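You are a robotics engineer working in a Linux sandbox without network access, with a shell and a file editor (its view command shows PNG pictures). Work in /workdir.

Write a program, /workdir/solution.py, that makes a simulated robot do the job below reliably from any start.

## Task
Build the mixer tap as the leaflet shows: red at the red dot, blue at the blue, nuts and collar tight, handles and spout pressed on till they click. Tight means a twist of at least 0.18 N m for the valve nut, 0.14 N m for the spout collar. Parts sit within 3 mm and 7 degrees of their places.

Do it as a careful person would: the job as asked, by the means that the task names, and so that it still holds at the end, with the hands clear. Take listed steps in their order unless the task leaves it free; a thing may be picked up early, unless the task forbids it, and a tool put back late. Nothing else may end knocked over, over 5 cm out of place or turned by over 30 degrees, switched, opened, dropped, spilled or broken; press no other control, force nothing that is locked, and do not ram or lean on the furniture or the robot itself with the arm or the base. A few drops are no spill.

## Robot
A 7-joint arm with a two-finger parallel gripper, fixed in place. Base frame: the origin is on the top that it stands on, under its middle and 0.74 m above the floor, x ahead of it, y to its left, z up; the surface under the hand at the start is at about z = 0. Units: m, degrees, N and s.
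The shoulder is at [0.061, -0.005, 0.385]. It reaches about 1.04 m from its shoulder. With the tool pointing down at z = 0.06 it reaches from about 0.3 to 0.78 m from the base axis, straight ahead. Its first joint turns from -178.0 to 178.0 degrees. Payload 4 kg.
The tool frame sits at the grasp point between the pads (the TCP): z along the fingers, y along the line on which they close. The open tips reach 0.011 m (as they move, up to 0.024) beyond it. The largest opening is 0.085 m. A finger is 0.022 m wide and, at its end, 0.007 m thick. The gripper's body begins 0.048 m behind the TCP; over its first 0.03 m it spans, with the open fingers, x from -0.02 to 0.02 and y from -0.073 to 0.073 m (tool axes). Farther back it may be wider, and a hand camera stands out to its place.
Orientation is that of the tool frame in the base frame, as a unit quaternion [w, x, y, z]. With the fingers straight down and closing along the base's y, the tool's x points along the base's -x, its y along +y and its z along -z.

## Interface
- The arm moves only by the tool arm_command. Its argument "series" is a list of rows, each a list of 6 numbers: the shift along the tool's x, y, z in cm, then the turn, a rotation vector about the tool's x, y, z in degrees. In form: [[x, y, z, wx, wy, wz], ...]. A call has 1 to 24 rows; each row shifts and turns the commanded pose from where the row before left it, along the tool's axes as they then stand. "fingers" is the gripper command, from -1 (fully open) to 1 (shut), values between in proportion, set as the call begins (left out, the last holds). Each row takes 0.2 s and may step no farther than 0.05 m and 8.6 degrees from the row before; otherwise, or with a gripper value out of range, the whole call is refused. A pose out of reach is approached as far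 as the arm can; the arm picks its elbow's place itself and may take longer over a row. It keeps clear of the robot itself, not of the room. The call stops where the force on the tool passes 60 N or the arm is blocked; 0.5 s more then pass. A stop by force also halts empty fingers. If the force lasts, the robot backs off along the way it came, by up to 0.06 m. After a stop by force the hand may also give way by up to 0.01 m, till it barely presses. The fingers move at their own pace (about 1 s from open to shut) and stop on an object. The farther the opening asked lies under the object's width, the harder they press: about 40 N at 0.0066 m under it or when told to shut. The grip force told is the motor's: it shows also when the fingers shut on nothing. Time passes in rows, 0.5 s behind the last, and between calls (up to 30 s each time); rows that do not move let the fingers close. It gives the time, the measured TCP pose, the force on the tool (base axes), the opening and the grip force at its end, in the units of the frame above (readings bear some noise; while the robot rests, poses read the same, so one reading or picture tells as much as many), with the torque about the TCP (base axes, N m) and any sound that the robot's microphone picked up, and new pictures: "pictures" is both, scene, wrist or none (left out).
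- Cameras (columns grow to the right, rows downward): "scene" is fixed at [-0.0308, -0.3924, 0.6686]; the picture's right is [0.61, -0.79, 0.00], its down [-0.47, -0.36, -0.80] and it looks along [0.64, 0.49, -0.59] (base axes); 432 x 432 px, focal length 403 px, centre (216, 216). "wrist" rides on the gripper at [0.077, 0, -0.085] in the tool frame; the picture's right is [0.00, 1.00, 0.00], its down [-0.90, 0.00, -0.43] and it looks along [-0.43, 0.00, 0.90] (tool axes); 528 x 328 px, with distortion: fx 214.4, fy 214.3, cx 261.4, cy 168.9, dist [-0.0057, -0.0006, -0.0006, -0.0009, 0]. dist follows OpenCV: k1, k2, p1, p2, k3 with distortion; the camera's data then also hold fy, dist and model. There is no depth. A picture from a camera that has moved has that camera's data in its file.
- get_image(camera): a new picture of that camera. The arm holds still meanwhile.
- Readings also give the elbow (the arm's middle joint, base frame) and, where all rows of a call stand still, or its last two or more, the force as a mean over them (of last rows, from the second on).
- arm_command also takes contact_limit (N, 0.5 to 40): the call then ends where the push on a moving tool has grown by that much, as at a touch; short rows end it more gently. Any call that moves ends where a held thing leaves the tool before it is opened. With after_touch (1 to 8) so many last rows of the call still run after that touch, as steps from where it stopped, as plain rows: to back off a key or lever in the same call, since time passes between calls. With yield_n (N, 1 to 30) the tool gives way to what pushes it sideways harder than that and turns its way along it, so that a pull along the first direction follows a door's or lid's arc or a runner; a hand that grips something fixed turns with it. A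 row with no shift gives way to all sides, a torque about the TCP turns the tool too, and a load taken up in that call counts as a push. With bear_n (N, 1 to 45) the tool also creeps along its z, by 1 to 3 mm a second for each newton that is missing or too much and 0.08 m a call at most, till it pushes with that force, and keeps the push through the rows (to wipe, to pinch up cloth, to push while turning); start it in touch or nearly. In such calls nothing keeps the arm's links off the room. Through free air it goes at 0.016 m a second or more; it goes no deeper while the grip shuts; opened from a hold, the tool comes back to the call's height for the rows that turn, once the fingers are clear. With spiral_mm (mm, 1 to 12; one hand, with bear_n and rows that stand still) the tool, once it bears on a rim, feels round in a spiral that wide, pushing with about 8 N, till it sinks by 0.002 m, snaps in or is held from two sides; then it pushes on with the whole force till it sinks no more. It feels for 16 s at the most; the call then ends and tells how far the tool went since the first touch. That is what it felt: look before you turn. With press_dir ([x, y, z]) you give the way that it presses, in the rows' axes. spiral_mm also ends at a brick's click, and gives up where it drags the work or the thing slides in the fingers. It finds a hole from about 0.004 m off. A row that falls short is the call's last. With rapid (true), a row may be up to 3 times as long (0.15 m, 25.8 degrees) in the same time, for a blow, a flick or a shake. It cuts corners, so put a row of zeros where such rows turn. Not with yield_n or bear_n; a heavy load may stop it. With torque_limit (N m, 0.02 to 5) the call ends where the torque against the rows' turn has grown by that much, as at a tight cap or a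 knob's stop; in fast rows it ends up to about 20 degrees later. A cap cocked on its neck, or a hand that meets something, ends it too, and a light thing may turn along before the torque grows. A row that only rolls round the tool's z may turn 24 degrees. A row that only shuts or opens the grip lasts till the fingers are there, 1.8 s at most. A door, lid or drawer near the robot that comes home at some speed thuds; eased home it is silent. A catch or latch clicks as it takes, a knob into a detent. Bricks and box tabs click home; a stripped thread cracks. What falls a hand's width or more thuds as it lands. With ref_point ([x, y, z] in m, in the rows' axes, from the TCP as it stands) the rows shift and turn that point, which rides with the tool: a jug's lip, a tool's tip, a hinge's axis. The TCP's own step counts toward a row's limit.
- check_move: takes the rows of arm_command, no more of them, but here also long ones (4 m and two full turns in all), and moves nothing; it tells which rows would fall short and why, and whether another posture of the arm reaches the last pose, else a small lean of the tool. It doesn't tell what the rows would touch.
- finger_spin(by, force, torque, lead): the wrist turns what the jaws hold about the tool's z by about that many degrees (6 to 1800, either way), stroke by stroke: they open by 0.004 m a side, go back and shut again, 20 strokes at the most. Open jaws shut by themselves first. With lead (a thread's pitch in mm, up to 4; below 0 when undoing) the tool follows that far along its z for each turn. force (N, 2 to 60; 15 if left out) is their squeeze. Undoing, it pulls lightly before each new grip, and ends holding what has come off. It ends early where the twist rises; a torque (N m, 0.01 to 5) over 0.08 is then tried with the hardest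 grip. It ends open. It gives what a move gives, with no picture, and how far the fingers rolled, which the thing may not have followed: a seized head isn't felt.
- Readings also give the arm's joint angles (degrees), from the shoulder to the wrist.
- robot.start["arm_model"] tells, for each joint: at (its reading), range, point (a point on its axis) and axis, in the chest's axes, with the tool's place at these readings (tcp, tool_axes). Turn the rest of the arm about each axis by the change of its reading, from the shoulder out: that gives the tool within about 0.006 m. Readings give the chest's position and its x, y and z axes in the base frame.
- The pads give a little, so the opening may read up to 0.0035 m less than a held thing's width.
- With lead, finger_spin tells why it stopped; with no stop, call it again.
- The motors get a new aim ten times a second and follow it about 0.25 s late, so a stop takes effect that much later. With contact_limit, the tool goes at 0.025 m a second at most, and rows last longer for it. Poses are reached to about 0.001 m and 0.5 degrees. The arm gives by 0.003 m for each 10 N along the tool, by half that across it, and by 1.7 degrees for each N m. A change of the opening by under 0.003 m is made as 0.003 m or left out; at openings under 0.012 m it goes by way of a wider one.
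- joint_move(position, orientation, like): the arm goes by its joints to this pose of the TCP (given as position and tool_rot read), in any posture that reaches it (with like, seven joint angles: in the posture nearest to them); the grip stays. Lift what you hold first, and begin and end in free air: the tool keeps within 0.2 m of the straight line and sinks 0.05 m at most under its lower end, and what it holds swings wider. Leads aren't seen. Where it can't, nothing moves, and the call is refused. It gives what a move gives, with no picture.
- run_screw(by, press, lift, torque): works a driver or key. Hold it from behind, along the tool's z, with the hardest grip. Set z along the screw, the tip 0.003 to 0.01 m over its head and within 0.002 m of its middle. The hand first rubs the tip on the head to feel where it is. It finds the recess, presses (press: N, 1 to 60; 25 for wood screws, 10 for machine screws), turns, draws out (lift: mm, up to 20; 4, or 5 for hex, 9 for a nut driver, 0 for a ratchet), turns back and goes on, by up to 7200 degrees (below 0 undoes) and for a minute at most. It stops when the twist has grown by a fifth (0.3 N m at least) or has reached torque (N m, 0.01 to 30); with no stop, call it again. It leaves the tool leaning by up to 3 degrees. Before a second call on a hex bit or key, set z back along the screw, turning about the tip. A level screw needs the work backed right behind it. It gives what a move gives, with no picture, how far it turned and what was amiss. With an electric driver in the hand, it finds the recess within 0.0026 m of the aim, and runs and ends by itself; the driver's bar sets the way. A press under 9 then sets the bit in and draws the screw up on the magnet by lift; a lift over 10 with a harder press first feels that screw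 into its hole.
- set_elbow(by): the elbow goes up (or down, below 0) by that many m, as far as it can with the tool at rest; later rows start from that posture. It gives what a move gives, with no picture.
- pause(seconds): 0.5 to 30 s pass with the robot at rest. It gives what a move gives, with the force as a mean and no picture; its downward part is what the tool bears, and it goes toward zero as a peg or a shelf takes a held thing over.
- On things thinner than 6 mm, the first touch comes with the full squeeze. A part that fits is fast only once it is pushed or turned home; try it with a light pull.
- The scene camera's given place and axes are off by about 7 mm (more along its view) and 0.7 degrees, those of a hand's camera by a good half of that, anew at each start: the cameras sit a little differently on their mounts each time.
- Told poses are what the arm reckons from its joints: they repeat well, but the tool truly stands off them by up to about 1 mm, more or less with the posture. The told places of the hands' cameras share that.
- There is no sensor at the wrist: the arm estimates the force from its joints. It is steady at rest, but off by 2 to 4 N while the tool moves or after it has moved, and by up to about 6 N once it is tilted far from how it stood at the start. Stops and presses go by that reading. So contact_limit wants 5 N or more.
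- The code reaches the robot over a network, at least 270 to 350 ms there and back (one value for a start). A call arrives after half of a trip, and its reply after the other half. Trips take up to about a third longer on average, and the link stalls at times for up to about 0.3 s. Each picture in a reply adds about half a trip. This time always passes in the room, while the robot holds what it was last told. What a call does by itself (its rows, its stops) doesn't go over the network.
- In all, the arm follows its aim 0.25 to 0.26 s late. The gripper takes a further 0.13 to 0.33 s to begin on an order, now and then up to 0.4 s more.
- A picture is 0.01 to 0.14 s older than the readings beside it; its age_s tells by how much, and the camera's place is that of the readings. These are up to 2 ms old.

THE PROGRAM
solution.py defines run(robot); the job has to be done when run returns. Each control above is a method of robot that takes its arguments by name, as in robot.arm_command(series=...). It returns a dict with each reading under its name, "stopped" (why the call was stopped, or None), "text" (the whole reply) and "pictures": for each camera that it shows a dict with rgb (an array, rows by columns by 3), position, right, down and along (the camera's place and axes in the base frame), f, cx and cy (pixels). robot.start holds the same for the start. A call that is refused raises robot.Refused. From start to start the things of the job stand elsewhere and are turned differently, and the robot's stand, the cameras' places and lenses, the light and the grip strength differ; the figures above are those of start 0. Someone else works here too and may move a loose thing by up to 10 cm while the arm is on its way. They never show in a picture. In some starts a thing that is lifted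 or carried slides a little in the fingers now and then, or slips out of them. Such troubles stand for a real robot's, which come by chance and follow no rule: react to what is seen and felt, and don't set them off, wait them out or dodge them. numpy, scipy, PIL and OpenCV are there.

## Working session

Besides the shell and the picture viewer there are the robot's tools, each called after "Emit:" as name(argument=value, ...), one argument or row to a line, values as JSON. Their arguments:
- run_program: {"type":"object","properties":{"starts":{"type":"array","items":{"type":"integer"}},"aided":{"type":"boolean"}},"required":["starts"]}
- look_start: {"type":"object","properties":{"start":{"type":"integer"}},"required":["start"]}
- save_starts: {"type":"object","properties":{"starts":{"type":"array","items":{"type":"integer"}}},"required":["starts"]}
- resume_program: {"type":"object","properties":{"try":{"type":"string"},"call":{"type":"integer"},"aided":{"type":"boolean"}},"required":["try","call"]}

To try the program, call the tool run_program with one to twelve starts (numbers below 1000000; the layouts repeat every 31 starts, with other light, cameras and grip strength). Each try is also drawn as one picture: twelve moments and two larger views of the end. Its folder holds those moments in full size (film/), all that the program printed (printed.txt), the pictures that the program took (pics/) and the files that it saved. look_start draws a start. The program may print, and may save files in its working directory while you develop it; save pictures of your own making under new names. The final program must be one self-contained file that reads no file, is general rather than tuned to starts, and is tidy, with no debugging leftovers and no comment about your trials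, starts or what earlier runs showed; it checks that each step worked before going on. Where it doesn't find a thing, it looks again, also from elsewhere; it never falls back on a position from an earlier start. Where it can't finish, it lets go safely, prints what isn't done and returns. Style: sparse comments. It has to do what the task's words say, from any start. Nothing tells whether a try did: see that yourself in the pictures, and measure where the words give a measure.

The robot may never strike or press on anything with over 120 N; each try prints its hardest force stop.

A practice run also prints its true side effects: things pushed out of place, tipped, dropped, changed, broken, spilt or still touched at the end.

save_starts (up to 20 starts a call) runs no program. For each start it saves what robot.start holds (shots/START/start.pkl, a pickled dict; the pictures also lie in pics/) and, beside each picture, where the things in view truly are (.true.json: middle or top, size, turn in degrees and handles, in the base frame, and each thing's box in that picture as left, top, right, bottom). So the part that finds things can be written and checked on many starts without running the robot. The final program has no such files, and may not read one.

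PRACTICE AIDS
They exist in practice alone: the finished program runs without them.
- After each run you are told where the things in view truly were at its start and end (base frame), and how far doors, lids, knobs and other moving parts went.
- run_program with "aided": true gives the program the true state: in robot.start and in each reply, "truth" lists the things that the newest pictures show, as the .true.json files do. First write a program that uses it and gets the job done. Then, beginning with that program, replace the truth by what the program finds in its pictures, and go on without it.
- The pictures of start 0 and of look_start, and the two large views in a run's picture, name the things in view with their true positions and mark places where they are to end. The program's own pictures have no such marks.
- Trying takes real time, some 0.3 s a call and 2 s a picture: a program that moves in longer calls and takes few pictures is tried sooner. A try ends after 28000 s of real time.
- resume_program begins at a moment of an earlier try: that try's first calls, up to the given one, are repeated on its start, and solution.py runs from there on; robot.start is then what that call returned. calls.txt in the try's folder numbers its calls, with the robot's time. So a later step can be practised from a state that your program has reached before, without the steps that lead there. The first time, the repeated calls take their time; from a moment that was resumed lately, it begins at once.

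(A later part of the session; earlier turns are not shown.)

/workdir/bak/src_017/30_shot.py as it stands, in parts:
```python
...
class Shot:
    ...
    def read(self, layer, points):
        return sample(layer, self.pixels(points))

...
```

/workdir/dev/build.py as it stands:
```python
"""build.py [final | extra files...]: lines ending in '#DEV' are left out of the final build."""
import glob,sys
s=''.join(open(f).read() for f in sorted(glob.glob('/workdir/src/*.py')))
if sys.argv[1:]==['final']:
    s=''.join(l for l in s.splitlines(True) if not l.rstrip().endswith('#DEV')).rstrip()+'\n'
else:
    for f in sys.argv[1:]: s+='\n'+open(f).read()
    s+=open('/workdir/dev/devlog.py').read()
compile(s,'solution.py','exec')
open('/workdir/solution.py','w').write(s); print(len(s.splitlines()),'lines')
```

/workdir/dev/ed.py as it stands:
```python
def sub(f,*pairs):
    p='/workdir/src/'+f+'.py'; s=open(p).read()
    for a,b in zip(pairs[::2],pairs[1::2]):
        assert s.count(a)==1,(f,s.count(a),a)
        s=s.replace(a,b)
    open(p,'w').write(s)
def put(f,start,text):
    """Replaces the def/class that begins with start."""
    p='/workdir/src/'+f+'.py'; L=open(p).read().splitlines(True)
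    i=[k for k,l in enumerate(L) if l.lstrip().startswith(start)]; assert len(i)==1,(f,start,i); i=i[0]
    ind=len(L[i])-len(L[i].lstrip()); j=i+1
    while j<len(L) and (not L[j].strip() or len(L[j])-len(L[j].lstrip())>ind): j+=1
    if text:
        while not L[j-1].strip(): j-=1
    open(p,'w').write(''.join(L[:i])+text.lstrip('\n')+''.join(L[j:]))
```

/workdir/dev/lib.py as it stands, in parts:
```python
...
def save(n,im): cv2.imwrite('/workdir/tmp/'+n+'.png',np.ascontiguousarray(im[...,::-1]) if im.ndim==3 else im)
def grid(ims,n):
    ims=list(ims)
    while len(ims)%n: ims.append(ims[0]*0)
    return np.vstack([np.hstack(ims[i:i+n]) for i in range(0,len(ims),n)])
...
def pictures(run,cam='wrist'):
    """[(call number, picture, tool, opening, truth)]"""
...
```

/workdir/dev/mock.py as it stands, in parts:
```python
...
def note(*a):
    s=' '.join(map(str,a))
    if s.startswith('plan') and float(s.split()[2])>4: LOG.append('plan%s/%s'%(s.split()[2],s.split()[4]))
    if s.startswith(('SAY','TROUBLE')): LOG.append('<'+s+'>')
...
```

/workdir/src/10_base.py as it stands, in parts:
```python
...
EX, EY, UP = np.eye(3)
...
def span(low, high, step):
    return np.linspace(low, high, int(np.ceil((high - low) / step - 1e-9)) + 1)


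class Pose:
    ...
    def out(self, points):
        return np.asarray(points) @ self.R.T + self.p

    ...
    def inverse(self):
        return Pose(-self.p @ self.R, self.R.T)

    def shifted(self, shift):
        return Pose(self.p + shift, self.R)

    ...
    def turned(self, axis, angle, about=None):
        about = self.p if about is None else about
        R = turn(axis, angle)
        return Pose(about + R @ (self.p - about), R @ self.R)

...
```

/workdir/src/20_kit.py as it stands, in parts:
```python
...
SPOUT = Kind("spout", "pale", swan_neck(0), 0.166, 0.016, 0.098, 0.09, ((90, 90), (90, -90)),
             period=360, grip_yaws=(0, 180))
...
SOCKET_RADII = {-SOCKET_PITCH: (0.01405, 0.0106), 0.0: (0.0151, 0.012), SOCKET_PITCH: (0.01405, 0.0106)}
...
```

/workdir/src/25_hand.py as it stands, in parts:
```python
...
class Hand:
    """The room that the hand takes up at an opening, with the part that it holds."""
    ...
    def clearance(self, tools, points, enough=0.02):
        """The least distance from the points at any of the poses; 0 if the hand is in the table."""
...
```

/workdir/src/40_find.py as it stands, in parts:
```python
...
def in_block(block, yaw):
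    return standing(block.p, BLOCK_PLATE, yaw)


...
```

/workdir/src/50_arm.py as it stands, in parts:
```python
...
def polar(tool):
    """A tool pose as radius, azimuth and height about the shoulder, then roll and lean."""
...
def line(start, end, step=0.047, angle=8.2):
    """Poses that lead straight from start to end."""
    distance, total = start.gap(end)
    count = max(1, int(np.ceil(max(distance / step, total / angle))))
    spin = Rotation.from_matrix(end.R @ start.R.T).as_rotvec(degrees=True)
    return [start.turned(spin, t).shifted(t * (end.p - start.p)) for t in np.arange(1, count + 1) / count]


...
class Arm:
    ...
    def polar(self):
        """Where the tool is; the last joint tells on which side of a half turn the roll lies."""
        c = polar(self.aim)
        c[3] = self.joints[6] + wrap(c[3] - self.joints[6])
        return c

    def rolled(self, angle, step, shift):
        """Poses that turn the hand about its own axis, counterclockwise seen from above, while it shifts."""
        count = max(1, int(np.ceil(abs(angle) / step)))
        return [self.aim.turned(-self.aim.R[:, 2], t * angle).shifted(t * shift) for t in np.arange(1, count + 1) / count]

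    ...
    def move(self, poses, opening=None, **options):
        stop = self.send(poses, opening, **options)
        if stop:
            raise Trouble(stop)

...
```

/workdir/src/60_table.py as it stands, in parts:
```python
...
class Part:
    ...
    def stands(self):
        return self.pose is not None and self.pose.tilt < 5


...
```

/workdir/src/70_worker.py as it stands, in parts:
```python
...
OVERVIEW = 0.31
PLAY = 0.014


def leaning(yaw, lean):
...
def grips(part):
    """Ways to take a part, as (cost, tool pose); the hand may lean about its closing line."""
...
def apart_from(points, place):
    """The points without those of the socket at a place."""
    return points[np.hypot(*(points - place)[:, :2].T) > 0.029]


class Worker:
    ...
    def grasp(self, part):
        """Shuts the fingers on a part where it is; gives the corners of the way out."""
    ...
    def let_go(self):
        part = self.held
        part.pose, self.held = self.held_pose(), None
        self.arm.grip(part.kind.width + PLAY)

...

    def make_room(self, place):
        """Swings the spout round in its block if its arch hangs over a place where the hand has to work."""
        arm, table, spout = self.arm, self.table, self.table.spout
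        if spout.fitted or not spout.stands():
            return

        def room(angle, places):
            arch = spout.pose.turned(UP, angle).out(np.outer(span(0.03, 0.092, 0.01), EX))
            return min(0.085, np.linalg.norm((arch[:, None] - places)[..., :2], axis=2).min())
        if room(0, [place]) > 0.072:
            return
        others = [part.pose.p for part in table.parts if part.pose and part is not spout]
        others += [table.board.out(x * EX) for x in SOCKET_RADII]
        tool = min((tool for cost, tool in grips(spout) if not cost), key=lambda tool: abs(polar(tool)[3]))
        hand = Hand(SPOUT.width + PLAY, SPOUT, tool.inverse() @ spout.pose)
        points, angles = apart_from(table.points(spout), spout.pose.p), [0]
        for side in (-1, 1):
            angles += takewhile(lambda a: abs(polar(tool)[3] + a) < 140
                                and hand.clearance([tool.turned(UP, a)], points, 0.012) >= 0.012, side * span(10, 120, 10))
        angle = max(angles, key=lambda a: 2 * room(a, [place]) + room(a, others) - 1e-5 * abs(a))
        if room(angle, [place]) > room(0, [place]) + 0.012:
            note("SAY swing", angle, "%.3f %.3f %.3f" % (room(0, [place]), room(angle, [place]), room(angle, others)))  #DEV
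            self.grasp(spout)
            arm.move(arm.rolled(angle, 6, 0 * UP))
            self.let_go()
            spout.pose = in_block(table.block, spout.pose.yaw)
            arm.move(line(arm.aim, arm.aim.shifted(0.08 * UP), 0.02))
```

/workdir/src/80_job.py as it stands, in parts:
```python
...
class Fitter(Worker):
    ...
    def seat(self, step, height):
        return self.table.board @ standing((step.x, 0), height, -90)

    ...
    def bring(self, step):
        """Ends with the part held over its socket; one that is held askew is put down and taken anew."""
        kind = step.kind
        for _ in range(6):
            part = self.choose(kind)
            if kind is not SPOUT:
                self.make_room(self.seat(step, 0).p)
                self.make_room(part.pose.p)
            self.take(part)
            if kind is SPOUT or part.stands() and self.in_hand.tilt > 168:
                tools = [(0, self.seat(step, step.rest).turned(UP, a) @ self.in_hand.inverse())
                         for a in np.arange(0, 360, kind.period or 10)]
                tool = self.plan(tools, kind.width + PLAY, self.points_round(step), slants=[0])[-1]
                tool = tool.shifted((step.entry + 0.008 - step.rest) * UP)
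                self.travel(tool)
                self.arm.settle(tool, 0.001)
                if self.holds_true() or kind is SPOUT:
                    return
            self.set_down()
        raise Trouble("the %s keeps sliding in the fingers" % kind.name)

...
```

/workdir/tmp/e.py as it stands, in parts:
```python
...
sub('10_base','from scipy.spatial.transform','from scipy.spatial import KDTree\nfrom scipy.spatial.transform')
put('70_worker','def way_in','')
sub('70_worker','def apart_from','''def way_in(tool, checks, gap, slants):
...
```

```bash
cd /workdir && python - <<'E'
import sys; sys.path.insert(0,'dev')
from ed import *
put('70_worker','def make_room','''
    def make_room(self, place, room):
        """Swings the spout round in its block if its arch hangs over a place where the hand has to work."""
        arm, table, spout = self.arm, self.table, self.table.spout
        if spout.fitted or not spout.stands():
            return

        def lack(angle, places, room):
            arch = spout.pose.turned(UP, angle).out(np.outer(span(0.03, 0.092, 0.01), EX))
            return np.maximum(room - np.linalg.norm((arch[:, None] - places)[..., :2], axis=2).min(0), 0).sum()
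        if lack(0, [place], room) < 0.012:
            return
        loose = [part.pose.p for part in table.parts if part.pose and not part.fitted]
        sockets = [table.board.out(x * EX) for x in SOCKET_RADII]
        tool = min((tool for cost, tool in grips(spout) if not cost), key=lambda tool: abs(polar(tool)[3]))
        hand = Hand(SPOUT.width + PLAY, SPOUT, tool.inverse() @ spout.pose)
        points, angles = apart_from(table.points(spout), spout.pose.p), [0]
        for side in (-1, 1):
            angles += takewhile(lambda a: abs(polar(tool)[3] + a) < 140
                                and hand.clearance([tool.turned(UP, a)], points, 0.012) >= 0.012, side * span(10, 120, 10))
        angle = min(angles, key=lambda a: 2 * lack(a, [place], room) + lack(a, loose, GRIP_ROOM)
                    + lack(a, sockets, TURN_ROOM) + 1e-5 * abs(a))
        if lack(angle, [place], room) < lack(0, [place], room) - 0.012:
            note("SAY swing", angle, "%.3f %.3f %.3f" % (lack(0, [place], room), lack(angle, [place], room), lack(angle, sockets, TURN_ROOM)))  #DEV
            self.grasp(spout)
            arm.move(arm.rolled(angle, 6, 0 * UP))
            self.let_go()
            spout.pose = in_block(table.block, spout.pose.yaw)
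            arm.move(line(arm.aim, arm.aim.shifted(0.08 * UP), 0.02))
''')
sub('70_worker','PLAY = 0.014\n','PLAY = 0.014\nGRIP_ROOM, TURN_ROOM = 0.084, 0.105\n')
sub('80_job','''                self.make_room(self.seat(step, 0).p)
                self.make_room(part.pose.p)
''','''                self.make_room(self.seat(step, 0).p, TURN_ROOM if step.twist else GRIP_ROOM)
                self.make_room(part.pose.p, GRIP_ROOM)
''')
E
(python dev/mock.py 0 1 2 3 4 5 6 7 8 9 10 11 12 13 14 15 > tmp/m1.txt 2>&1 &) ; python dev/mock.py 16 17 18 19 20 21 22 23 24 25 26 27 28 29 30 > tmp/m2.txt 2>&1; sleep 20; cat tmp/m1.txt tmp/m2.txt
```

```text
0 +1 j7 132 23s 
1 +1 j7 100 21s 
2 +4 j7 100 25s  | collar: <SAY swing -20.0 0.017 0.000 0.000> T T
3 +3 j7 100 22s 
4 +3 j7 100 25s  | collar: <SAY swing -60.0 0.071 0.000 0.000> T T
5 +1 j7 122 20s 
6 +3 j7 100 24s  | collar: <SAY swing -40.0 0.022 0.000 0.000> T T
7 +3 j7 125 25s  | red ca: <SAY swing -70.0 0.022 0.000 0.000> T T | blue c: T gap3.2 [0.046 0.057 0.064] 67 True
8 +4 j7 101 25s  | nut: <SAY swing -20.0 0.017 0.000 0.000> T T T
9 +5 j7 100 25s  | seal: T gap0.0 [0.072 0.37  0.37 ] 18 False | collar: <SAY swing -60.0 0.071 0.000 0.000> T T
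10 +3 j7 153 21s 
11 +3 j7 100 21s  | collar: <SAY swing -60.0 0.072 0.000 0.000> T T
12 +5 j7 100 26s  | nut: <SAY swing -30.0 0.016 0.000 0.000> T T
13 +3 j7 100 26s  | seal: T gap0.0 [0.049 0.487 0.345] 22 False | bush: plan5.2/6.5 T T gap2.1 [-0.071 -0.065  0.049] 69 True | collar: <SAY swing -60.0 0.072 0.000 0.000> T T
14 +4 j7 128 28s  | collar: <SAY swing -10.0 0.014 0.000 0.000> T T
16 +2 j7 142 25s 
17 +4 j7 100 25s  | nut: T gap0.0 [-0.074  0.001  0.095] 16 False | bush: plan5.5/11.4 T T | collar: <SAY swing -60.0 0.072 0.000 0.000> T T
18 +3 j7 138 26s  | red ca: <SAY swing -110.0 0.029 0.000 0.000> T T
19 +3 j7 100 24s 
20 +2 j7 100 20s 
21 +1 j7 107 20s  | collar: <SAY swing -40.0 0.017 0.000 0.000> T T | blue h: <<no free way for the hand>>
22 +5 j7 100 31s  | seal: plan7.5/3.5 T T gap2.9 [-0.031  0.069  0.03 ] 60 False | collar: <SAY swing -60.0 0.071 0.000 0.000> FAR T T gap3.6 [0.163 0.129 0.128] -65 True | spout: plan7.9/14.0 T
23 +3 j7 100 24s  | collar: <SAY swing -40.0 0.016 0.000 0.000> T T
24 +3 j7 100 24s 
25 +1 j7 100 18s 
26 +3 j7 100 18s 
27 +4 j7 100 22s  | nut: <SAY swing -20.0 0.013 0.000 0.000> T T T
28 +4 j7 100 28s 
29 +3 j7 100 25s 
30 +5 j7 117 29s  | collar: <SAY swing -60.0 0.071 0.000 0.000> T plan5.9/4.4 T T gap3.1 [-0.105  0.191  0.051] 116 True
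```

```bash
cd /workdir && python dev/build.py && cp -r src bak/src_018
```

```text
1544 lines
```

Emit:
run_program(
  starts=[9,18],
  aided=true,
)

```text
start 9: the program ran to its end; ended at 1074 s after 557 calls; force stops 0; side effects: none; picture: runs/018_start9/film.png
truly, at the start (base frame, m): seat seal middle [0.671, 0.15, 0.007], turned -69.0 degrees; red cartridge middle [0.555, 0.365, 0.027], turned 28.0 degrees; valve shroud middle [0.804, 0.357, 0.014], turned 155.0 degrees; seat seal middle [0.636, 0.334, 0.007], turned -133.0 degrees; blue cartridge middle [0.731, 0.436, 0.027], turned 79.0 degrees; valve shroud middle [0.269, 0.242, 0.014], turned 83.0 degrees; spout bush middle [0.541, 0.305, 0.014], turned 10.0 degrees; valve nut middle [0.815, 0.257, 0.007], turned 37.0 degrees; red tap handle middle [0.821, 0.125, 0.014], turned -111.0 degrees; valve nut middle [0.2, 0.278, 0.007], turned 29.0 degrees; blue tap handle middle [0.365, 0.055, 0.014], turned -122.0 degrees; spout collar middle [0.64, 0.075, 0.007], turned 170.0 degrees; swan spout middle [0.583, 0.085, 0.089], turned 80.0 degrees; spout block middle [0.537, 0.094, 0.024], turned 170.0 degrees
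truly, at the end (base frame, m): valve shroud middle [0.666, 0.22, 0.074], turned 135.0 degrees; valve shroud middle [0.515, 0.22, 0.074], turned 23.0 degrees; red tap handle middle [0.665, 0.22, 0.104], turned -90.0 degrees; blue tap handle middle [0.515, 0.221, 0.104], turned -90.0 degrees; spout collar middle [0.59, 0.22, 0.071], turned 179.0 degrees; swan spout middle [0.59, 0.266, 0.129], turned -180.0 degrees; spout block middle [0.538, 0.093, 0.024], turned 165.0 degrees; leaflet middle [0.668, -0.086, 0.133], turned 175.0 degrees
Trying the seal again: the seal is not where it was.
Trying the shroud again: stopped in row 6: the held thing left the tool; the commanded pose is now the measured one.
The tap is built.

start 18: the program ran to its end; ended at 1614 s after 881 calls; force stops 0; side effects: none; picture: runs/018_start18/film.png
truly, at the start (base frame, m): seat seal middle [0.332, 0.263, 0.007], turned 100.0 degrees; red cartridge middle [0.587, 0.401, 0.027], turned 20.0 degrees; valve shroud middle [0.431, 0.133, 0.014], turned -107.0 degrees; seat seal middle [0.732, 0.186, 0.007], turned -167.0 degrees; blue cartridge middle [0.487, 0.063, 0.027], turned -127.0 degrees; valve shroud middle [0.835, 0.433, 0.014], turned -71.0 degrees; spout bush middle [0.495, 0.307, 0.014], turned 84.0 degrees; valve nut middle [0.34, 0.101, 0.007], turned 90.0 degrees; red tap handle middle [0.381, 0.325, 0.014], turned 96.0 degrees; valve nut middle [0.874, 0.061, 0.007], turned -166.0 degrees; blue tap handle middle [0.745, 0.112, 0.014], turned 55.0 degrees; spout collar middle [0.554, 0.345, 0.007], turned 2.0 degrees; swan spout middle [0.611, 0.347, 0.089], turned -88.0 degrees
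truly, at the end (base frame, m): valve shroud middle [0.486, 0.23, 0.074], turned -96.0 degrees; valve shroud middle [0.635, 0.23, 0.074], turned -170.0 degrees; spout bush middle [0.56, 0.23, 0.061], turned 58.0 degrees; red tap handle middle [0.485, 0.229, 0.104], turned 90.0 degrees; blue tap handle middle [0.634, 0.229, 0.104], turned 90.0 degrees; spout collar middle [0.56, 0.23, 0.071], turned -54.0 degrees; swan spout middle [0.603, 0.099, 0.009], turned -55.0 degrees; leaflet middle [0.531, 0.554, 0.133], turned 4.0 degrees
Trying the spout again: the spout does not find its seat.
Trying the spout again: no spout is to be seen.
Trying the spout again: no spout is to be seen.
Trying the spout again: no spout is to be seen.
Trying the spout again: no spout is to be seen.
Stopped: no spout is to be seen. Not done: spout.
```

```bash
cd /workdir && python dev/s.py 018_start9 018_start18 && awk '/STEP spout/{f=1} f' runs/018_start18/notes.txt | grep -v "^found\|^stances" | cut -c1-260 | head -90
```

```text
== 018_start9
seal: <the seal is not where it was> T hold(0.25,0.33@0) L4.5 L0.7 chk 0.80 0.84
seal: T hold(0.26,0.31@0) L0.1 chk 0.81 0.89
red cart: T L-0.3 chk -1.1 0.58/0.0
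blue car: T T L-0.3 chk 0.4 0.62/0.0
nut: T T L0.5sssssst[ 0.02 0.07 -0. 0.33 0.48 0.58] chk -1.5 0.76/0.0
nut: T L0.5sssstssst[ 0.06 -0.02 0.42 0.42 0.14 0.54] chk -1.6 0.74/0.0
bush: T L-0.3 chk -1.0 0.63/0.0
collar: <SAY swing -60.0 0.071 0.000 0.000> T T L0.8sssssst[0.14 0.46 0.69 0.77] chk -2.1 0.67/0.0
shroud: plan3.2/14.0 T T hold(0.23,0.61@0) T L-0.2 chk -1.2 0.33/0.0
shroud: T #403heard: thud | stopped in row 6 <stopped in row 6: the held thing left the tool; the commanded pose is now the meas> plan7.6/14.0 T plan11.0/14.0 plan4.9/14.0 T T L-0.3 chk -0.3 0.36/0.0
red hand: T T L0.1 click35 chk 0.2 0.64/0.8
blue han: T L0.3 click15 chk -0.2 0.67/0.2
spout: T hold(0.41,0.67@0) L-0.8 click15 chk -2.0 0.47/0.3 <cpu 84>
== 018_start18
seal: T hold(0.26,0.37@0) L0.2 chk 0.85 0.78
seal: T L0.2 chk 0.82 0.78
red cart: <SAY swing -110.0 0.028 0.001 0.000> T T L-0.9 chk -1.0 0.63/0.0
blue car: T L-0.9 chk -0.4 0.64/0.0
nut: T L0.1sstssstsst[0.09 0.43 0.67 0.73] chk -0.2 0.72/0.0
nut: plan3.2/14.0 T T L0.3sststsssstst[0.29 0.64 0.63 0.87] chk -1.3 0.77/0.0
bush: T L8.8 L10.0 L0.2 chk 0.8 0.64/0.0
collar: T L2.3sssststssst[0.4 0.31 0.38 0.2 ] chk -0.3 0.61/0.0
shroud: T L0.2 chk 1.6 0.36/0.0
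shroud: plan3.8/14.0 T T L0.2 chk -1.0 0.37/0.0
red hand: T L0.0 click35 chk 0.7 0.68/0.7
blue han: T L0.0 click25 chk 2.0 0.62/1.4
spout: T hold(-0.03,0.04@0) L18.6 L18.8 L18.9 L18.8 L18.9 L18.6 L19.0 L18.9 L18.8 L18.8 L18.6 L18.7 L18.9 L18.8 L18.9 L19.7 <the spout does not find its seat> <no spout is to be seen> <no spout is to be seen> <no spout is to be seen> <no spout is to be seen> <no spout is to be seen> <cpu 109>
STEP spout 0
  #441 check series=12  every row is in reach
plan cost 1.8 gap 14.0 [ 0.6912 30.0861  0.1282 42.0407  0.     -0.    ] [0.   0.   0.06]
  #442 arm_c series=1 829.0 [0.6351,0.2298,0.176] [-1.0,1.2,-0.6] 0.0 29.7 tz -0.14 j[18,54,-7,64,6,62,20] 
  #443 arm_c series=9 fingers=0.294 832.4 [0.6589,0.346,0.2205] [-0.8,-0.4,-0.3] 0.0299 0.1 tz -0.23 j[32,64,7,33,-6,83,-46] 
  #444 get_i camera=wrist  
sight spout [0.6579 0.3474 0.006 ] [-0.1642  0.9396  0.    ] 72 0.52 TRUE [0.673, 0.391] yaw 161.0 tilt 1 z [0.006, 0.172]
  #445 arm_c series=14 836.8 [0.6582,0.3474,0.1889] [-0.9,0.8,-1.0] 0.0299 0.1 tz -0.09 j[28,66,-7,35,7,79,40] 
  #446 arm_c series=4 contact=8 840.2 [0.6571,0.348,0.1281] [0.0,0.4,0.8] 0.0299 0.1 tz 0.0 j[28,69,-7,39,7,72,39] 
  #447 arm_c series=1 fingers=0.906 841.8 [0.6571,0.3481,0.1286] [0.1,0.5,1.1] 0.0161 39.3 tz 0.0 j[28,69,-7,39,7,72,39] 
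  #448 get_i camera=wrist  
in hand [  0.1418   0.4651 122.6424] 0.0161
  #449 arm_c series=12 845.5 [0.6575,0.3475,0.1885] [0.2,0.1,-2.2] 0.0161 38.9 tz -0.2 j[28,66,-7,35,7,79,40] 
  #450 check series=24  every row is in reach
plan cost 1.8 gap 14.0 [   0.5509   24.5611    0.1696 -114.6747    0.1992    0.0084] [0.   0.   0.06]
  #451 arm_c series=24 851.7 [0.5612,0.229,0.2226] [0.7,0.9,-0.3] 0.0161 38.6 tz -0.27 j[39,44,27,80,-22,61,-98] 
  #452 arm_c series=1 852.9 [0.5613,0.2289,0.2078] [0.7,0.0,1.1] 0.0161 38.6 tz -0.26 j[39,45,27,81,-22,59,-98] 
  #453 get_i camera=wrist  
hold [-1.3561 -0.116  -0.    ] -0.03 best 0.04 at 0 0.0161 [0.561  0.229  0.0851] TRUE [0.558, 0.183] yaw -3.0 tilt 1 z [0.066, 0.232]
  #454 arm_c series=3 855.0 [0.5608,0.2294,0.2053] [1.9,-0.2,1.6] 0.0161 38.6 tz -0.21 j[39,45,26,81,-22,59,-98] 
  #455 arm_c series=14 contact=5 857.4 [0.5607,0.2302,0.1882] [2.1,0.4,1.2] 0.0161 38.7 tz -0.35 j[39,46,26,82,-23,57,-98] stopped in row 8: the force on the tool changed by as much as was asked; the commanded pose now lies on the row's line, as far along as t
lowered 18.6 [-1.7123 -0.6517] aimed [0. 0.] True
  #456 arm_c series=3 858.9 [0.5608,0.228,0.1912] [0.2,1.4,-0.5] 0.0161 38.4 tz -0.2 j[38,46,26,82,-23,57,-97] 
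  #457 arm_c series=10 contact=5 860.3 [0.5613,0.2283,0.1884] [-0.4,1.0,1.9] 0.0161 38.9 tz -0.11 j[38,46,26,82,-23,57,-97] stopped in row 3: the force on the tool changed by as much as was asked; the commanded pose now lies on the row's line, as far along as 
lowered 18.8 [-0.3347 -0.2186] aimed [0.2 0. ] True
  #458 arm_c series=3 861.8 [0.5613,0.2263,0.192] [-0.5,3.5,1.5] 0.0161 38.7 tz -0.15 j[38,46,26,82,-23,57,-97] 
  #459 arm_c series=10 contact=5 863.3 [0.5614,0.2255,0.1885] [0.2,1.8,1.5] 0.0161 38.6 tz -0.07 j[38,46,26,82,-23,57,-97] stopped in row 3: the force on the tool changed by as much as was asked; the commanded pose now lies on the row's line, as far along as t
lowered 18.9 [ 2.4649 -0.1069] aimed [2.2 0. ] True
  #460 arm_c series=3 864.8 [0.5624,0.2285,0.1914] [-1.9,-1.8,0.8] 0.0161 38.7 tz -0.19 j[39,47,26,81,-22,58,-98] 
  #461 arm_c series=10 contact=5 866.2 [0.5627,0.2297,0.1884] [-0.8,-0.1,1.0] 0.0161 38.8 tz -0.24 j[39,47,26,81,-22,58,-98] stopped in row 3: the force on the tool changed by as much as was asked; the commanded pose now lies on the row's line, as far along as
lowered 18.8 [-0.3519  0.8324] aimed [-1.8  1.6] True
  #462 arm_c series=3 867.6 [0.5617,0.228,0.1912] [-1.0,0.1,-0.8] 0.0161 38.9 tz -0.15 j[38,46,26,82,-23,57,-97] 
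  #463 arm_c series=10 contact=5 869.2 [0.5622,0.2282,0.1885] [-0.5,0.1,0.6] 0.0161 38.9 tz -0.2 j[38,46,26,82,-23,57,-97] stopped in row 3: the force on the tool changed by as much as was asked; the commanded pose now lies on the row's line, as far along as t
lowered 18.9 [0.1091 1.0294] aimed [1.  0.2] True
  #464 arm_c series=3 870.8 [0.5625,0.2303,0.1912] [-1.6,-1.3,-1.1] 0.0161 38.3 tz -0.15 j[39,47,26,81,-22,58,-98] 
  #465 arm_c series=10 contact=5 872.2 [0.5627,0.2303,0.1882] [-1.3,-0.3,0.3] 0.0161 38.8 tz -0.18 j[38,47,26,81,-22,57,-98] stopped in row 3: the force on the tool changed by as much as was asked; the commanded pose now lies on the row's line, as far along as
lowered 18.6 [-1.2984  1.1763] aimed [-2.8  1.4] True
  #466 arm_c series=3 873.7 [0.5622,0.2321,0.1916] [-0.1,-1.8,0.5] 0.0161 38.3 tz -0.1 j[39,47,26,81,-22,58,-98] 
  #467 arm_c series=10 contact=5 875.1 [0.5621,0.233,0.1886] [-0.4,-0.6,0.7] 0.0161 38.4 tz -0.09 j[39,47,26,81,-22,57,-98] stopped in row 3: the force on the tool changed by as much as was asked; the commanded pose now lies on the row's line, as far along as 
lowered 19.0 [-3.4764  0.7402] aimed [-3.6  0.6] True
  #468 arm_c series=3 876.5 [0.5598,0.2297,0.1924] [1.8,1.6,1.0] 0.0161 38.6 tz -0.14 j[38,46,26,83,-23,56,-97] 
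  #469 arm_c series=10 contact=5 878.0 [0.5594,0.229,0.1885] [0.1,0.5,1.2] 0.0161 38.6 tz -0.21 j[38,46,25,84,-23,55,-97] stopped in row 3: the force on the tool changed by as much as was asked; the commanded pose now lies on the row's line, as far along as th
lowered 18.9 [-2.0722 -0.3898] aimed [ 1.2 -2.4] True
  #470 arm_c series=3 879.4 [0.5589,0.2268,0.1925] [2.5,2.5,1.2] 0.0161 39.3 tz -0.15 j[38,45,26,83,-23,56,-97] 
  #471 arm_c series=10 contact=5 881.1 [0.5584,0.2271,0.1884] [1.5,1.1,0.1] 0.0161 38.8 tz -0.15 j[38,46,26,84,-23,55,-97] stopped in row 4: the force on the tool changed by as much as was asked; the commanded pose now lies on the row's line, as far along as t
lowered 18.8 [ 0.5257 -1.38  ] aimed [ 1.  -2.2] True
  #472 arm_c series=3 882.5 [0.5606,0.2237,0.1909] [0.3,1.3,0.0] 0.0161 39.2 tz -0.23 j[38,46,25,83,-23,56,-96] 
  #473 arm_c series=10 contact=5 884.0 [0.561,0.224,0.1884] [-0.4,0.2,1.4] 0.0161 39.1 tz -0.18 j[38,46,26,82,-23,56,-97] stopped in row 4: the force on the tool changed by as much as was asked; the commanded pose now lies on the row's line, as far along as th
lowered 18.8 [ 3.9687 -0.501 ] aimed [2.4 2.6] True
  #474 arm_c series=3 885.5 [0.5632,0.2249,0.1908] [-2.8,-0.4,-0.3] 0.0161 39.2 tz -0.24 j[38,46,26,81,-23,58,-97] 
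  #475 arm_c series=10 contact=5 887.0 [0.5637,0.2253,0.1882] [-1.8,0.4,0.7] 0.0161 38.7 tz -0.08 j[38,47,26,81,-23,58,-97] stopped in row 3: the force on the tool changed by as much as was asked; the commanded pose now lies on the row's line, as far along as 
lowered 18.6 [3.0077 1.1548] aimed [2.4 2.6] True
  #476 arm_c series=3 888.4 [0.5606,0.2287,0.1921] [0.8,-2.6,0.5] 0.0161 38.5 tz -0.02 j[39,46,26,82,-22,57,-98] 
  #477 arm_c series=10 contact=5 889.9 [0.5602,0.2301,0.1883] [0.2,-1.3,0.4] 0.0161 39.1 tz -0.09 j[39,46,26,82,-22,56,-98] stopped in row 3: the force on the tool changed by as much as was asked; the commanded pose now lies on the row's line, as far along as 
lowered 18.7 [-0.7453 -0.2815] aimed [-1.6 -3. ] True
  #478 arm_c series=3 891.3 [0.5587,0.2304,0.1927] [2.0,-2.3,0.2] 0.0161 38.9 tz -0.2 j[39,46,26,82,-22,56,-98] 
  #479 arm_c series=10 contact=5 892.8 [0.5581,0.2304,0.1885] [1.8,-1.9,-1.4] 0.0161 39.1 tz -0.38 j[39,46,26,83,-22,56,-98] stopped in row 3: the force on the tool changed by as much as was asked; the commanded pose now lies on the row's line, as far along as
lowered 18.9 [-1.5583 -1.8638] aimed [-1.6 -3. ] True
  #480 arm_c series=3 894.2 [0.5578,0.233,0.1918] [0.1,-2.4,0.2] 0.0161 39.6 tz -0.06 j[39,46,26,82,-22,57,-98] 
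  #481 arm_c series=10 contact=5 895.6 [0.558,0.233,0.1884] [0.2,-0.7,-0.1] 0.0161 39.1 tz -0.08 j[39,46,26,82,-22,56,-98] stopped in row 3: the force on the tool changed by as much as was asked; the commanded pose now lies on the row's line, as far along as t
lowered 18.8 [-4.329  -2.8425] aimed [-4.4 -1.8] True
  #482 arm_c series=3 897.0 [0.5622,0.2287,0.1909] [-2.3,2.5,0.0] 0.0161 39.1 tz -0.14 j[38,46,25,81,-23,58,-97] 
  #483 arm_c series=10 contact=5 898.5 [0.5625,0.2288,0.1885] [-2.6,1.8,0.0] 0.0161 38.8 tz -0.2 j[38,47,25,81,-23,58,-97] stopped in row 3: the force on the tool changed by as much as was asked; the commanded pose now lies on the row's line, as far along as t
lowered 18.9 [-1.5258 -0.4099] aimed [1.6 3.2] True
  #484 arm_c series=3 900.0 [0.5652,0.2259,0.1918] [-3.7,2.8,0.7] 0.0161 38.5 tz -0.03 j[37,47,25,80,-23,59,-96] 
  #485 arm_c series=10 contact=5 901.4 [0.5653,0.226,0.1893] [-2.2,1.5,-0.8] 0.0161 39.5 tz -0.13 j[37,47,25,80,-23,59,-96] stopped in row 3: the force on the tool changed by as much as was asked; the commanded pose now lies on the row's line, as far along as 
lowered 19.7 [0.7483 1.1834] aimed [1.6 3.2] True
TROUBLE the spout does not find its seat
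  #486 get_i camera=wrist  
  #487 get_i camera=scene  
  #488 arm_c series=4 904.1 [0.5648,0.2262,0.1894] [-3.8,2.9,-1.1] 0.0161 39.1 tz -0.14 j[37,47,25,80,-23,59,-97] 
  #489 check series=22  every row is in reach
plan cost 1.2 gap 14.0 [ 0.4927 12.8859  0.1257  2.1141 -0.0065  0.1774] [0.   0.   0.06]
  #490 arm_c series=19 910.1 [0.5423,0.1074,0.1859] [-0.8,0.0,-0.2] 0.0161 39.0 tz -0.25 j[12,39,-1,95,1,46,1] 
  #491 arm_c series=3 911.5 [0.544,0.1076,0.14] [-0.5,0.0,2.4] 0.0161 38.1 tz -0.08 j[12,44,-1,96,2,39,1] 
  #492 arm_c series=7 contact=5 912.8 [0.5439,0.1078,0.14] [-0.2,-0.3,-0.4] 0.0161 38.7 tz -0.12 j[12,44,0,96,2,40,1] stopped in row 3: the force on the tool changed by as much as was asked; the commanded pose now lies on the row's line, as far along as the to
  #493 arm_c series=1 fingers=0.294 914.3 [0.5439,0.1075,0.1399] [-0.1,0.3,-0.9] 0.0299 0.1 tz -0.13 j[12,44,-1,96,2,40,1] 
  #494 arm_c series=3 915.7 [0.5414,0.1076,0.1857] [1.0,0.2,-2.5] 0.0299 0.0 tz -0.23 j[12,39,-1,95,2,46,1] 
  #495 arm_c series=1 916.8 [0.543,0.1079,0.2036] [0.8,0.2,-1.7] 0.0299 0.1 tz -0.26 j[12,37,-1,94,2,48,1] 
  #496 arm_c series=14 fingers=-1.0 921.2 [0.3107,0.2296,0.3098] [1.0,-0.4,-0.6] 0.0853 0.1 tz -0.17 j[62,11,23,114,-5,55,-127] 
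  #497 get_i camera=wrist  
  #498 arm_c series=5 fingers=-1.0 923.5 [0.3198,0.0721,0.3095] [0.1,1.2,-1.6] 0.0853 0.1 tz -0.15 j[44,2,31,125,-2,54,-103] 
  #499 get_i camera=wrist  
  #500 arm_c series=7 fingers=-1.0 926.4 [0.561,0.0695,0.3089] [-1.0,1.2,-1.4] 0.0853 0.1 tz -0.23 j[27,34,32,83,-18,69,-83] 
  #501 get_i camera=wrist  
  #502 arm_c series=5 fingers=-1.0 928.9 [0.7271,0.0622,0.3106] [-2.4,-0.2,-1.1] 0.0853 0.0 tz -0.04 j[12,58,29,31,-24,94,-88] 
  #503 get_i camera=wrist  
  #504 arm_c series=4 fingers=-1.0 931.0 [0.6997,0.196,0.3098] [-0.1,0.1,0.2] 0.0853 0.0 tz -0.21 j[24,58,28,32,-24,93,-99] 
  #505 get_i camera=wrist  
  #506 arm_c series=5 fingers=-1.0 933.6 [0.5595,0.2684,0.3108] [-0.1,0.4,-0.3] 0.0853 0.1 tz -0.1 j[44,41,32,68,-21,76,-104] 
```

View /workdir/runs/018_start18/film.png

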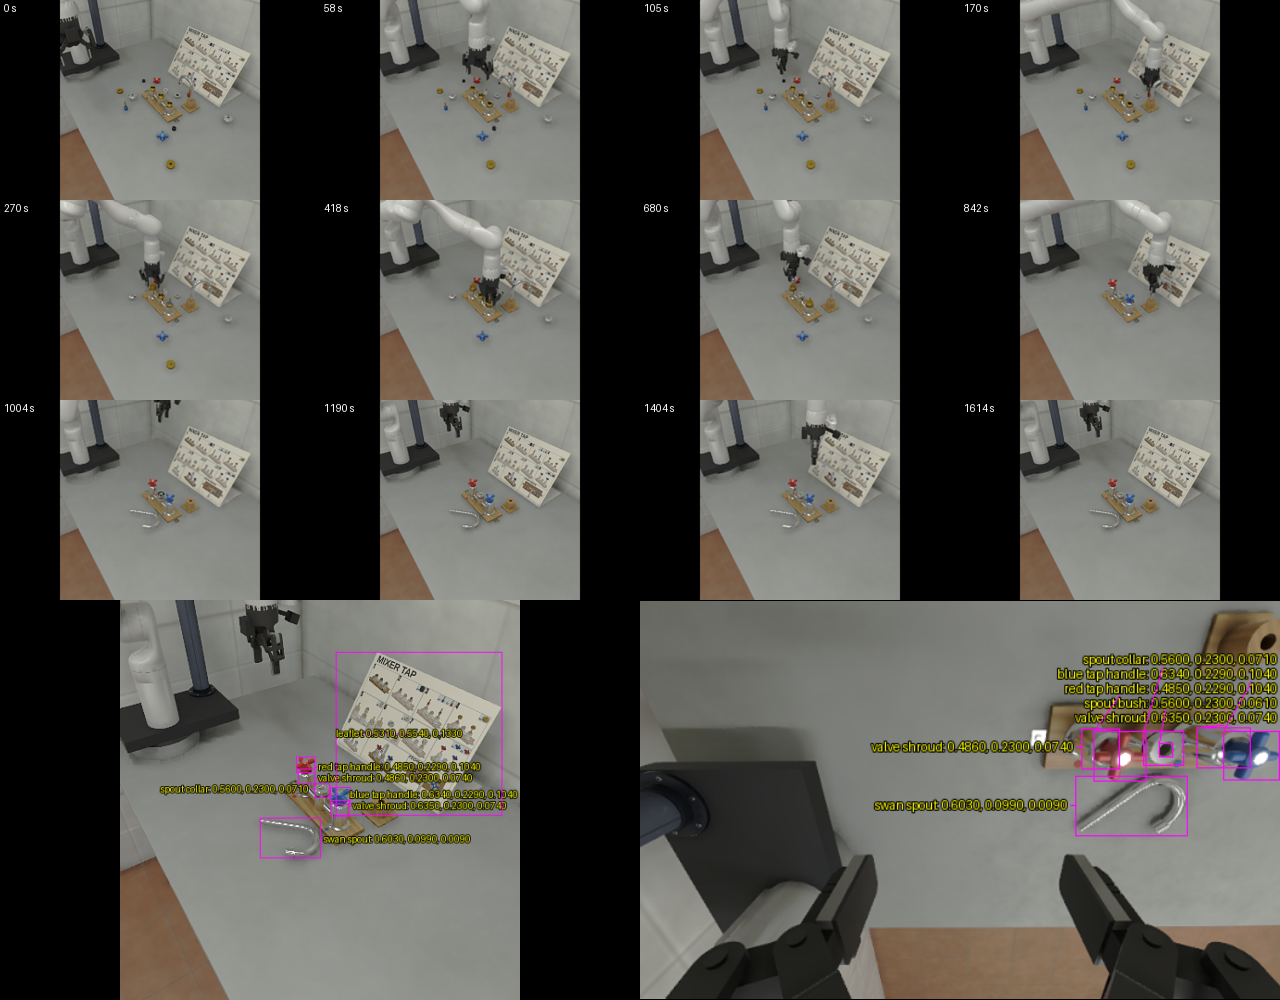

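```bash
cd /workdir && python dev/events.py 018_start9 018_start18; grep -h "^hold\|^in hand" runs/018_start9/notes.txt runs/018_start18/notes.txt | cut -c1-200; cat > tmp/t2.py <<'E'
exec(open('/workdir/dev/lib.py').read())
ims=[]
for run,sel in (('018_start18',(444,448,453,486)),('018_start9',None)):
    P=pictures('/workdir/runs/'+run)
    if sel is None: sel=[P[-4][0],P[-3][0]]
    ims+=[p['rgb'] for n,p,*_ in P if n in sel]
save('a',grid(ims,2))
E
python tmp/t2.py
```

```text
== 018_start9
45 moved seat seal [0.687 0.102 0.007] by 0.051 yaw -64.0 tilt 0 [0.0, 0.014]
46 moved seat seal [0.702 0.056 0.007] by 0.048 yaw -71.0 tilt 0 [0.0, 0.014]
140 moved blue cartridge [0.61  0.341 0.027] by 0.154 yaw 79.0 tilt 0 [0.0, 0.054]
172 moved valve nut [0.612 0.341 0.007] by 0.220 yaw 47.0 tilt 0 [0.0, 0.014]
306 moved swan spout [0.553 0.049 0.089] by 0.047 yaw 19.0 tilt 1 [0.007, 0.172]
366 moved valve shroud [0.65  0.341 0.014] by 0.155 yaw 140.0 tilt 0 [0.0, 0.027]
403 LEFT [0.2859 0.2464 0.1704] 21 stopped in row 6: 
404 moved valve shroud [0.175 0.309 0.018] by 0.116 yaw 58.0 tilt 161 [-0.003, 0.039]
405 moved valve shroud [0.187 0.313 0.014] by 0.013 yaw 27.0 tilt 180 [0.0, 0.027]
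448 moved valve shroud [0.449 0.358 0.022] by 0.202 yaw 75.0 tilt 90 [-0.008, 0.053]
461 moved valve shroud [0.449 0.36  0.014] by 0.008 yaw 33.0 tilt 0 [0.0, 0.027]
492 moved red tap handle [0.65  0.34  0.014] by 0.275 yaw -105.0 tilt 0 [0.0, 0.028]
== 018_start18
89 moved swan spout [0.673 0.391 0.089] by 0.076 yaw 161.0 tilt 1 [0.006, 0.172]
199 moved valve nut [0.661 0.07  0.007] by 0.213 yaw 149.0 tilt 0 [0.0, 0.014]
381 moved valve shroud [0.66  0.05  0.014] by 0.244 yaw 174.0 tilt 0 [0.0, 0.027]
453 slide swan spout [ 0.5  0.9 19. ] tilt 1 1
486 slide swan spout [-1.  -2.3 -0.2] tilt 1 3
497 moved swan spout [0.603 0.099 0.009] by 0.261 yaw -55.0 tilt 90 [-0.003, 0.022]
in hand [-0.7974 -0.2199 31.2293] 0.0163
hold [ 0.2979 -0.6251  0.    ] 0.25 best 0.33 at 0 0.016 [0.6658 0.2209 0.0799] TRUE [0.666, 0.221] yaw -156.0 tilt 0 z [0.08, 0.094]
in hand [-0.5616 -0.2512 31.0933] 0.0163
hold [ 0.4347 -0.1354 -0.    ] 0.26 best 0.31 at 0 0.016 [0.5151 0.2209 0.0797] TRUE [0.515, 0.221] yaw -79.0 tilt 0 z [0.08, 0.094]
in hand [ 0.525  -0.2028 57.7228] 0.008
hold [-0.1538 -0.0244  0.    ] 0.42 best 0.42 at 0 0.008 [0.6652 0.2205 0.0805] TRUE [0.665, 0.22] yaw 9.0 tilt 0 z [0.08, 0.135]
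in hand [-13.9621  -0.243   56.7903] 0.008
in hand [-1.2197 -0.2029 58.2574] 0.008
hold [-0.11  -0.089  0.   ] 0.43 best 0.43 at 0 0.008 [0.5159 0.2213 0.0803] TRUE [0.515, 0.221] yaw 80.0 tilt 0 z [0.08, 0.135]
in hand [-4.9039 -0.2496 27.351 ] 0.035
in hand [ 0.1325 -0.213  26.2495] 0.035
hold [0.3722 0.1152 0.    ] 0.61 best 0.61 at 0 0.035 [0.6654 0.2207 0.1157] TRUE [0.665, 0.22] yaw 36.0 tilt 0 z [0.116, 0.13]
in hand [ 0.8304 -0.2625 26.8871] 0.0361
hold [ 0.1154 -0.0952  0.    ] 0.75 best 0.75 at 0 0.0361 [0.5153 0.221  0.1166] TRUE [0.514, 0.22] yaw -1.0 tilt 0 z [0.116, 0.131]
in hand [-0.7931 -0.2741 38.0731] 0.022
hold [ 0.0766 -0.1721 -0.    ] 0.62 best 0.62 at 0 0.022 [0.5901 0.2206 0.0802] TRUE [0.59, 0.22] yaw -20.0 tilt 0 z [0.08, 0.107]
in hand [ -0.8346   0.0626 122.8915] 0.016
in hand [-0.9763 -0.2703 26.0947] 0.0384
hold [-0.2369  0.0134 -0.    ] 0.59 best 0.59 at 0 0.0384 [0.5893 0.2205 0.083 ] TRUE [0.588, 0.22] yaw 179.0 tilt 0 z [0.083, 0.097]
in hand [-7.7335 -0.18   28.8098] 0.0437
in hand [-1.1295 -0.2769 30.3534] 0.0441
hold [-0.0808  0.4145 -0.    ] 0.23 best 0.61 at 0 0.0441 [0.6654 0.2206 0.1162] TRUE [0.662, 0.219] yaw 136.0 tilt 0 z [0.116, 0.144]
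in hand [-0.5389 -0.2032 29.5835] 0.0441
hold [ 0.0494  0.0403 -0.    ] 0.57 best 0.57 at 0 0.0441 [0.6648 0.2207 0.1152] TRUE [0.665, 0.221] yaw 135.0 tilt 0 z [0.115, 0.143]
in hand [ 0.913  -0.1923 30.4603] 0.0437
in hand [-8.7115 -0.2024  7.192 ] 0.0441
in hand [ 7.1715 -0.2812 30.5955] 0.0437
in hand [-0.6895 -0.3173 30.7748] 0.0437
hold [ 0.0936 -0.0449 -0.    ] 0.66 best 0.66 at 0 0.0437 [0.5145 0.2202 0.1159] TRUE [0.515, 0.22] yaw 23.0 tilt 0 z [0.116, 0.143]
in hand [-4.9248 -0.2004 31.0388] 0.0384
in hand [-0.3914 -0.1748 30.9169] 0.0353
hold [-0.1918  0.0572  0.    ] 0.75 best 0.75 at 0 0.0353 [0.6651 0.221  0.1157] TRUE [0.665, 0.221] yaw -90.0 tilt 0 z [0.116, 0.144]
in hand [ 1.3336 -0.2708 31.5486] 0.0353
hold [-0.9175  0.0064 -0.    ] 0.68 best 0.68 at 0 0.0353 [0.515  0.2213 0.1159] TRUE [0.515, 0.221] yaw -90.0 tilt 3 z [0.115, 0.147]
in hand [ -0.4465  -0.3966 122.4523] 0.016
hold [-0.568  -0.2483 -0.    ] 0.41 best 0.67 at 0 0.016 [0.5898 0.221  0.0862] TRUE [0.59, 0.267] yaw -180.0 tilt 1 z [0.087, 0.253]
in hand [ 0.3972  0.5919 31.4558] 0.0161
hold [ 0.0002  0.8053 -0.    ] 0.26 best 0.37 at 0 0.0161 [0.486  0.2295 0.0797] TRUE [0.486, 0.23] yaw -157.0 tilt 0 z [0.08, 0.094]
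in hand [ 0.0905  0.591  30.8294] 0.0164
hold [-0.1728  0.7324  0.    ] 0.28 best 0.28 at 0 0.0164 [0.6347 0.2288 0.0799] TRUE [0.635, 0.229] yaw 80.0 tilt 0 z [0.08, 0.094]
in hand [  0.0451   0.6428 122.3352] 0.0161
in hand [-0.502   0.6634 57.7391] 0.0081
hold [ 0.534  -0.4022 -0.    ] 0.46 best 0.46 at 0 0.0081 [0.486  0.229  0.0795] TRUE [0.487, 0.23] yaw -70.0 tilt 0 z [0.08, 0.134]
in hand [ 0.1011  0.5331 58.5931] 0.0081
hold [-0.2415 -0.181  -0.    ] 0.54 best 0.54 at 0 0.0081 [0.6356 0.2289 0.0796] TRUE [0.636, 0.23] yaw -118.0 tilt 0 z [0.08, 0.134]
in hand [ 2.4189  0.6092 26.7345] 0.0356
hold [-0.0324  0.0348 -0.    ] 0.77 best 0.77 at 0 0.0351 [0.4855 0.2292 0.1164] TRUE [0.485, 0.23] yaw 103.0 tilt 0 z [0.117, 0.131]
in hand [-6.2545  0.5928 28.7491] 0.0348
in hand [-0.3211  0.6002 26.4957] 0.0356
hold [-0.1712  0.1039 -0.    ] 0.65 best 0.65 at 0 0.0356 [0.6361 0.229  0.1159] TRUE [0.636, 0.229] yaw 163.0 tilt 0 z [0.116, 0.13]
in hand [ 0.6081  0.6372 38.5997] 0.0216
hold [ 0.436   0.0704 -0.    ] 0.64 best 0.64 at 0 0.0216 [0.5598 0.2296 0.0793] TRUE [0.56, 0.23] yaw 44.0 tilt 0 z [0.079, 0.107]
in hand [-0.0629  0.6124 26.8742] 0.0387
hold [-0.7835  0.0443  0.    ] 0.48 best 0.48 at 0 0.0387 [0.5605 0.2293 0.0836] TRUE [0.56, 0.229] yaw -38.0 tilt 0 z [0.084, 0.098]
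in hand [ 0.0032  0.5914 30.7241] 0.0437
hold [-0.4714  0.9716  0.    ] 0.49 best 0.52 at 0 0.0437 [0.4854 0.2291 0.1164] TRUE [0.484, 0.229] yaw -96.0 tilt 0 z [0.116, 0.143]
in hand [-12.311    0.5786  29.0565] 0.0439
in hand [ 0.6476  0.5987 29.8445] 0.0432
hold [-0.6014 -0.1366  0.    ] 0.59 best 0.59 at 0 0.0432 [0.636  0.2295 0.116 ] TRUE [0.636, 0.23] yaw -171.0 tilt 0 z [0.116, 0.143]
in hand [ 0.1418  0.6036 30.3573] 0.0351
hold [-0.7722 -0.1838  0.    ] 0.77 best 0.77 at 0 0.0351 [0.4849 0.229  0.1165] TRUE [0.485, 0.229] yaw 90.0 tilt 0 z [0.116, 0.145]
in hand [-0.2405  0.5973 30.9614] 0.0351
hold [-0.5289 -0.1313 -0.    ] 0.78 best 0.78 at 0 0.0351 [0.6357 0.2296 0.1164] TRUE [0.635, 0.23] yaw 90.0 tilt 1 z [0.116, 0.145]
in hand [  0.1418   0.4651 122.6424] 0.0161
hold [-1.3561 -0.116  -0.    ] -0.03 best 0.04 at 0 0.0161 [0.561  0.229  0.0851] TRUE [0.558, 0.183] yaw -3.0 tilt 1 z [0.066, 0.232]
```

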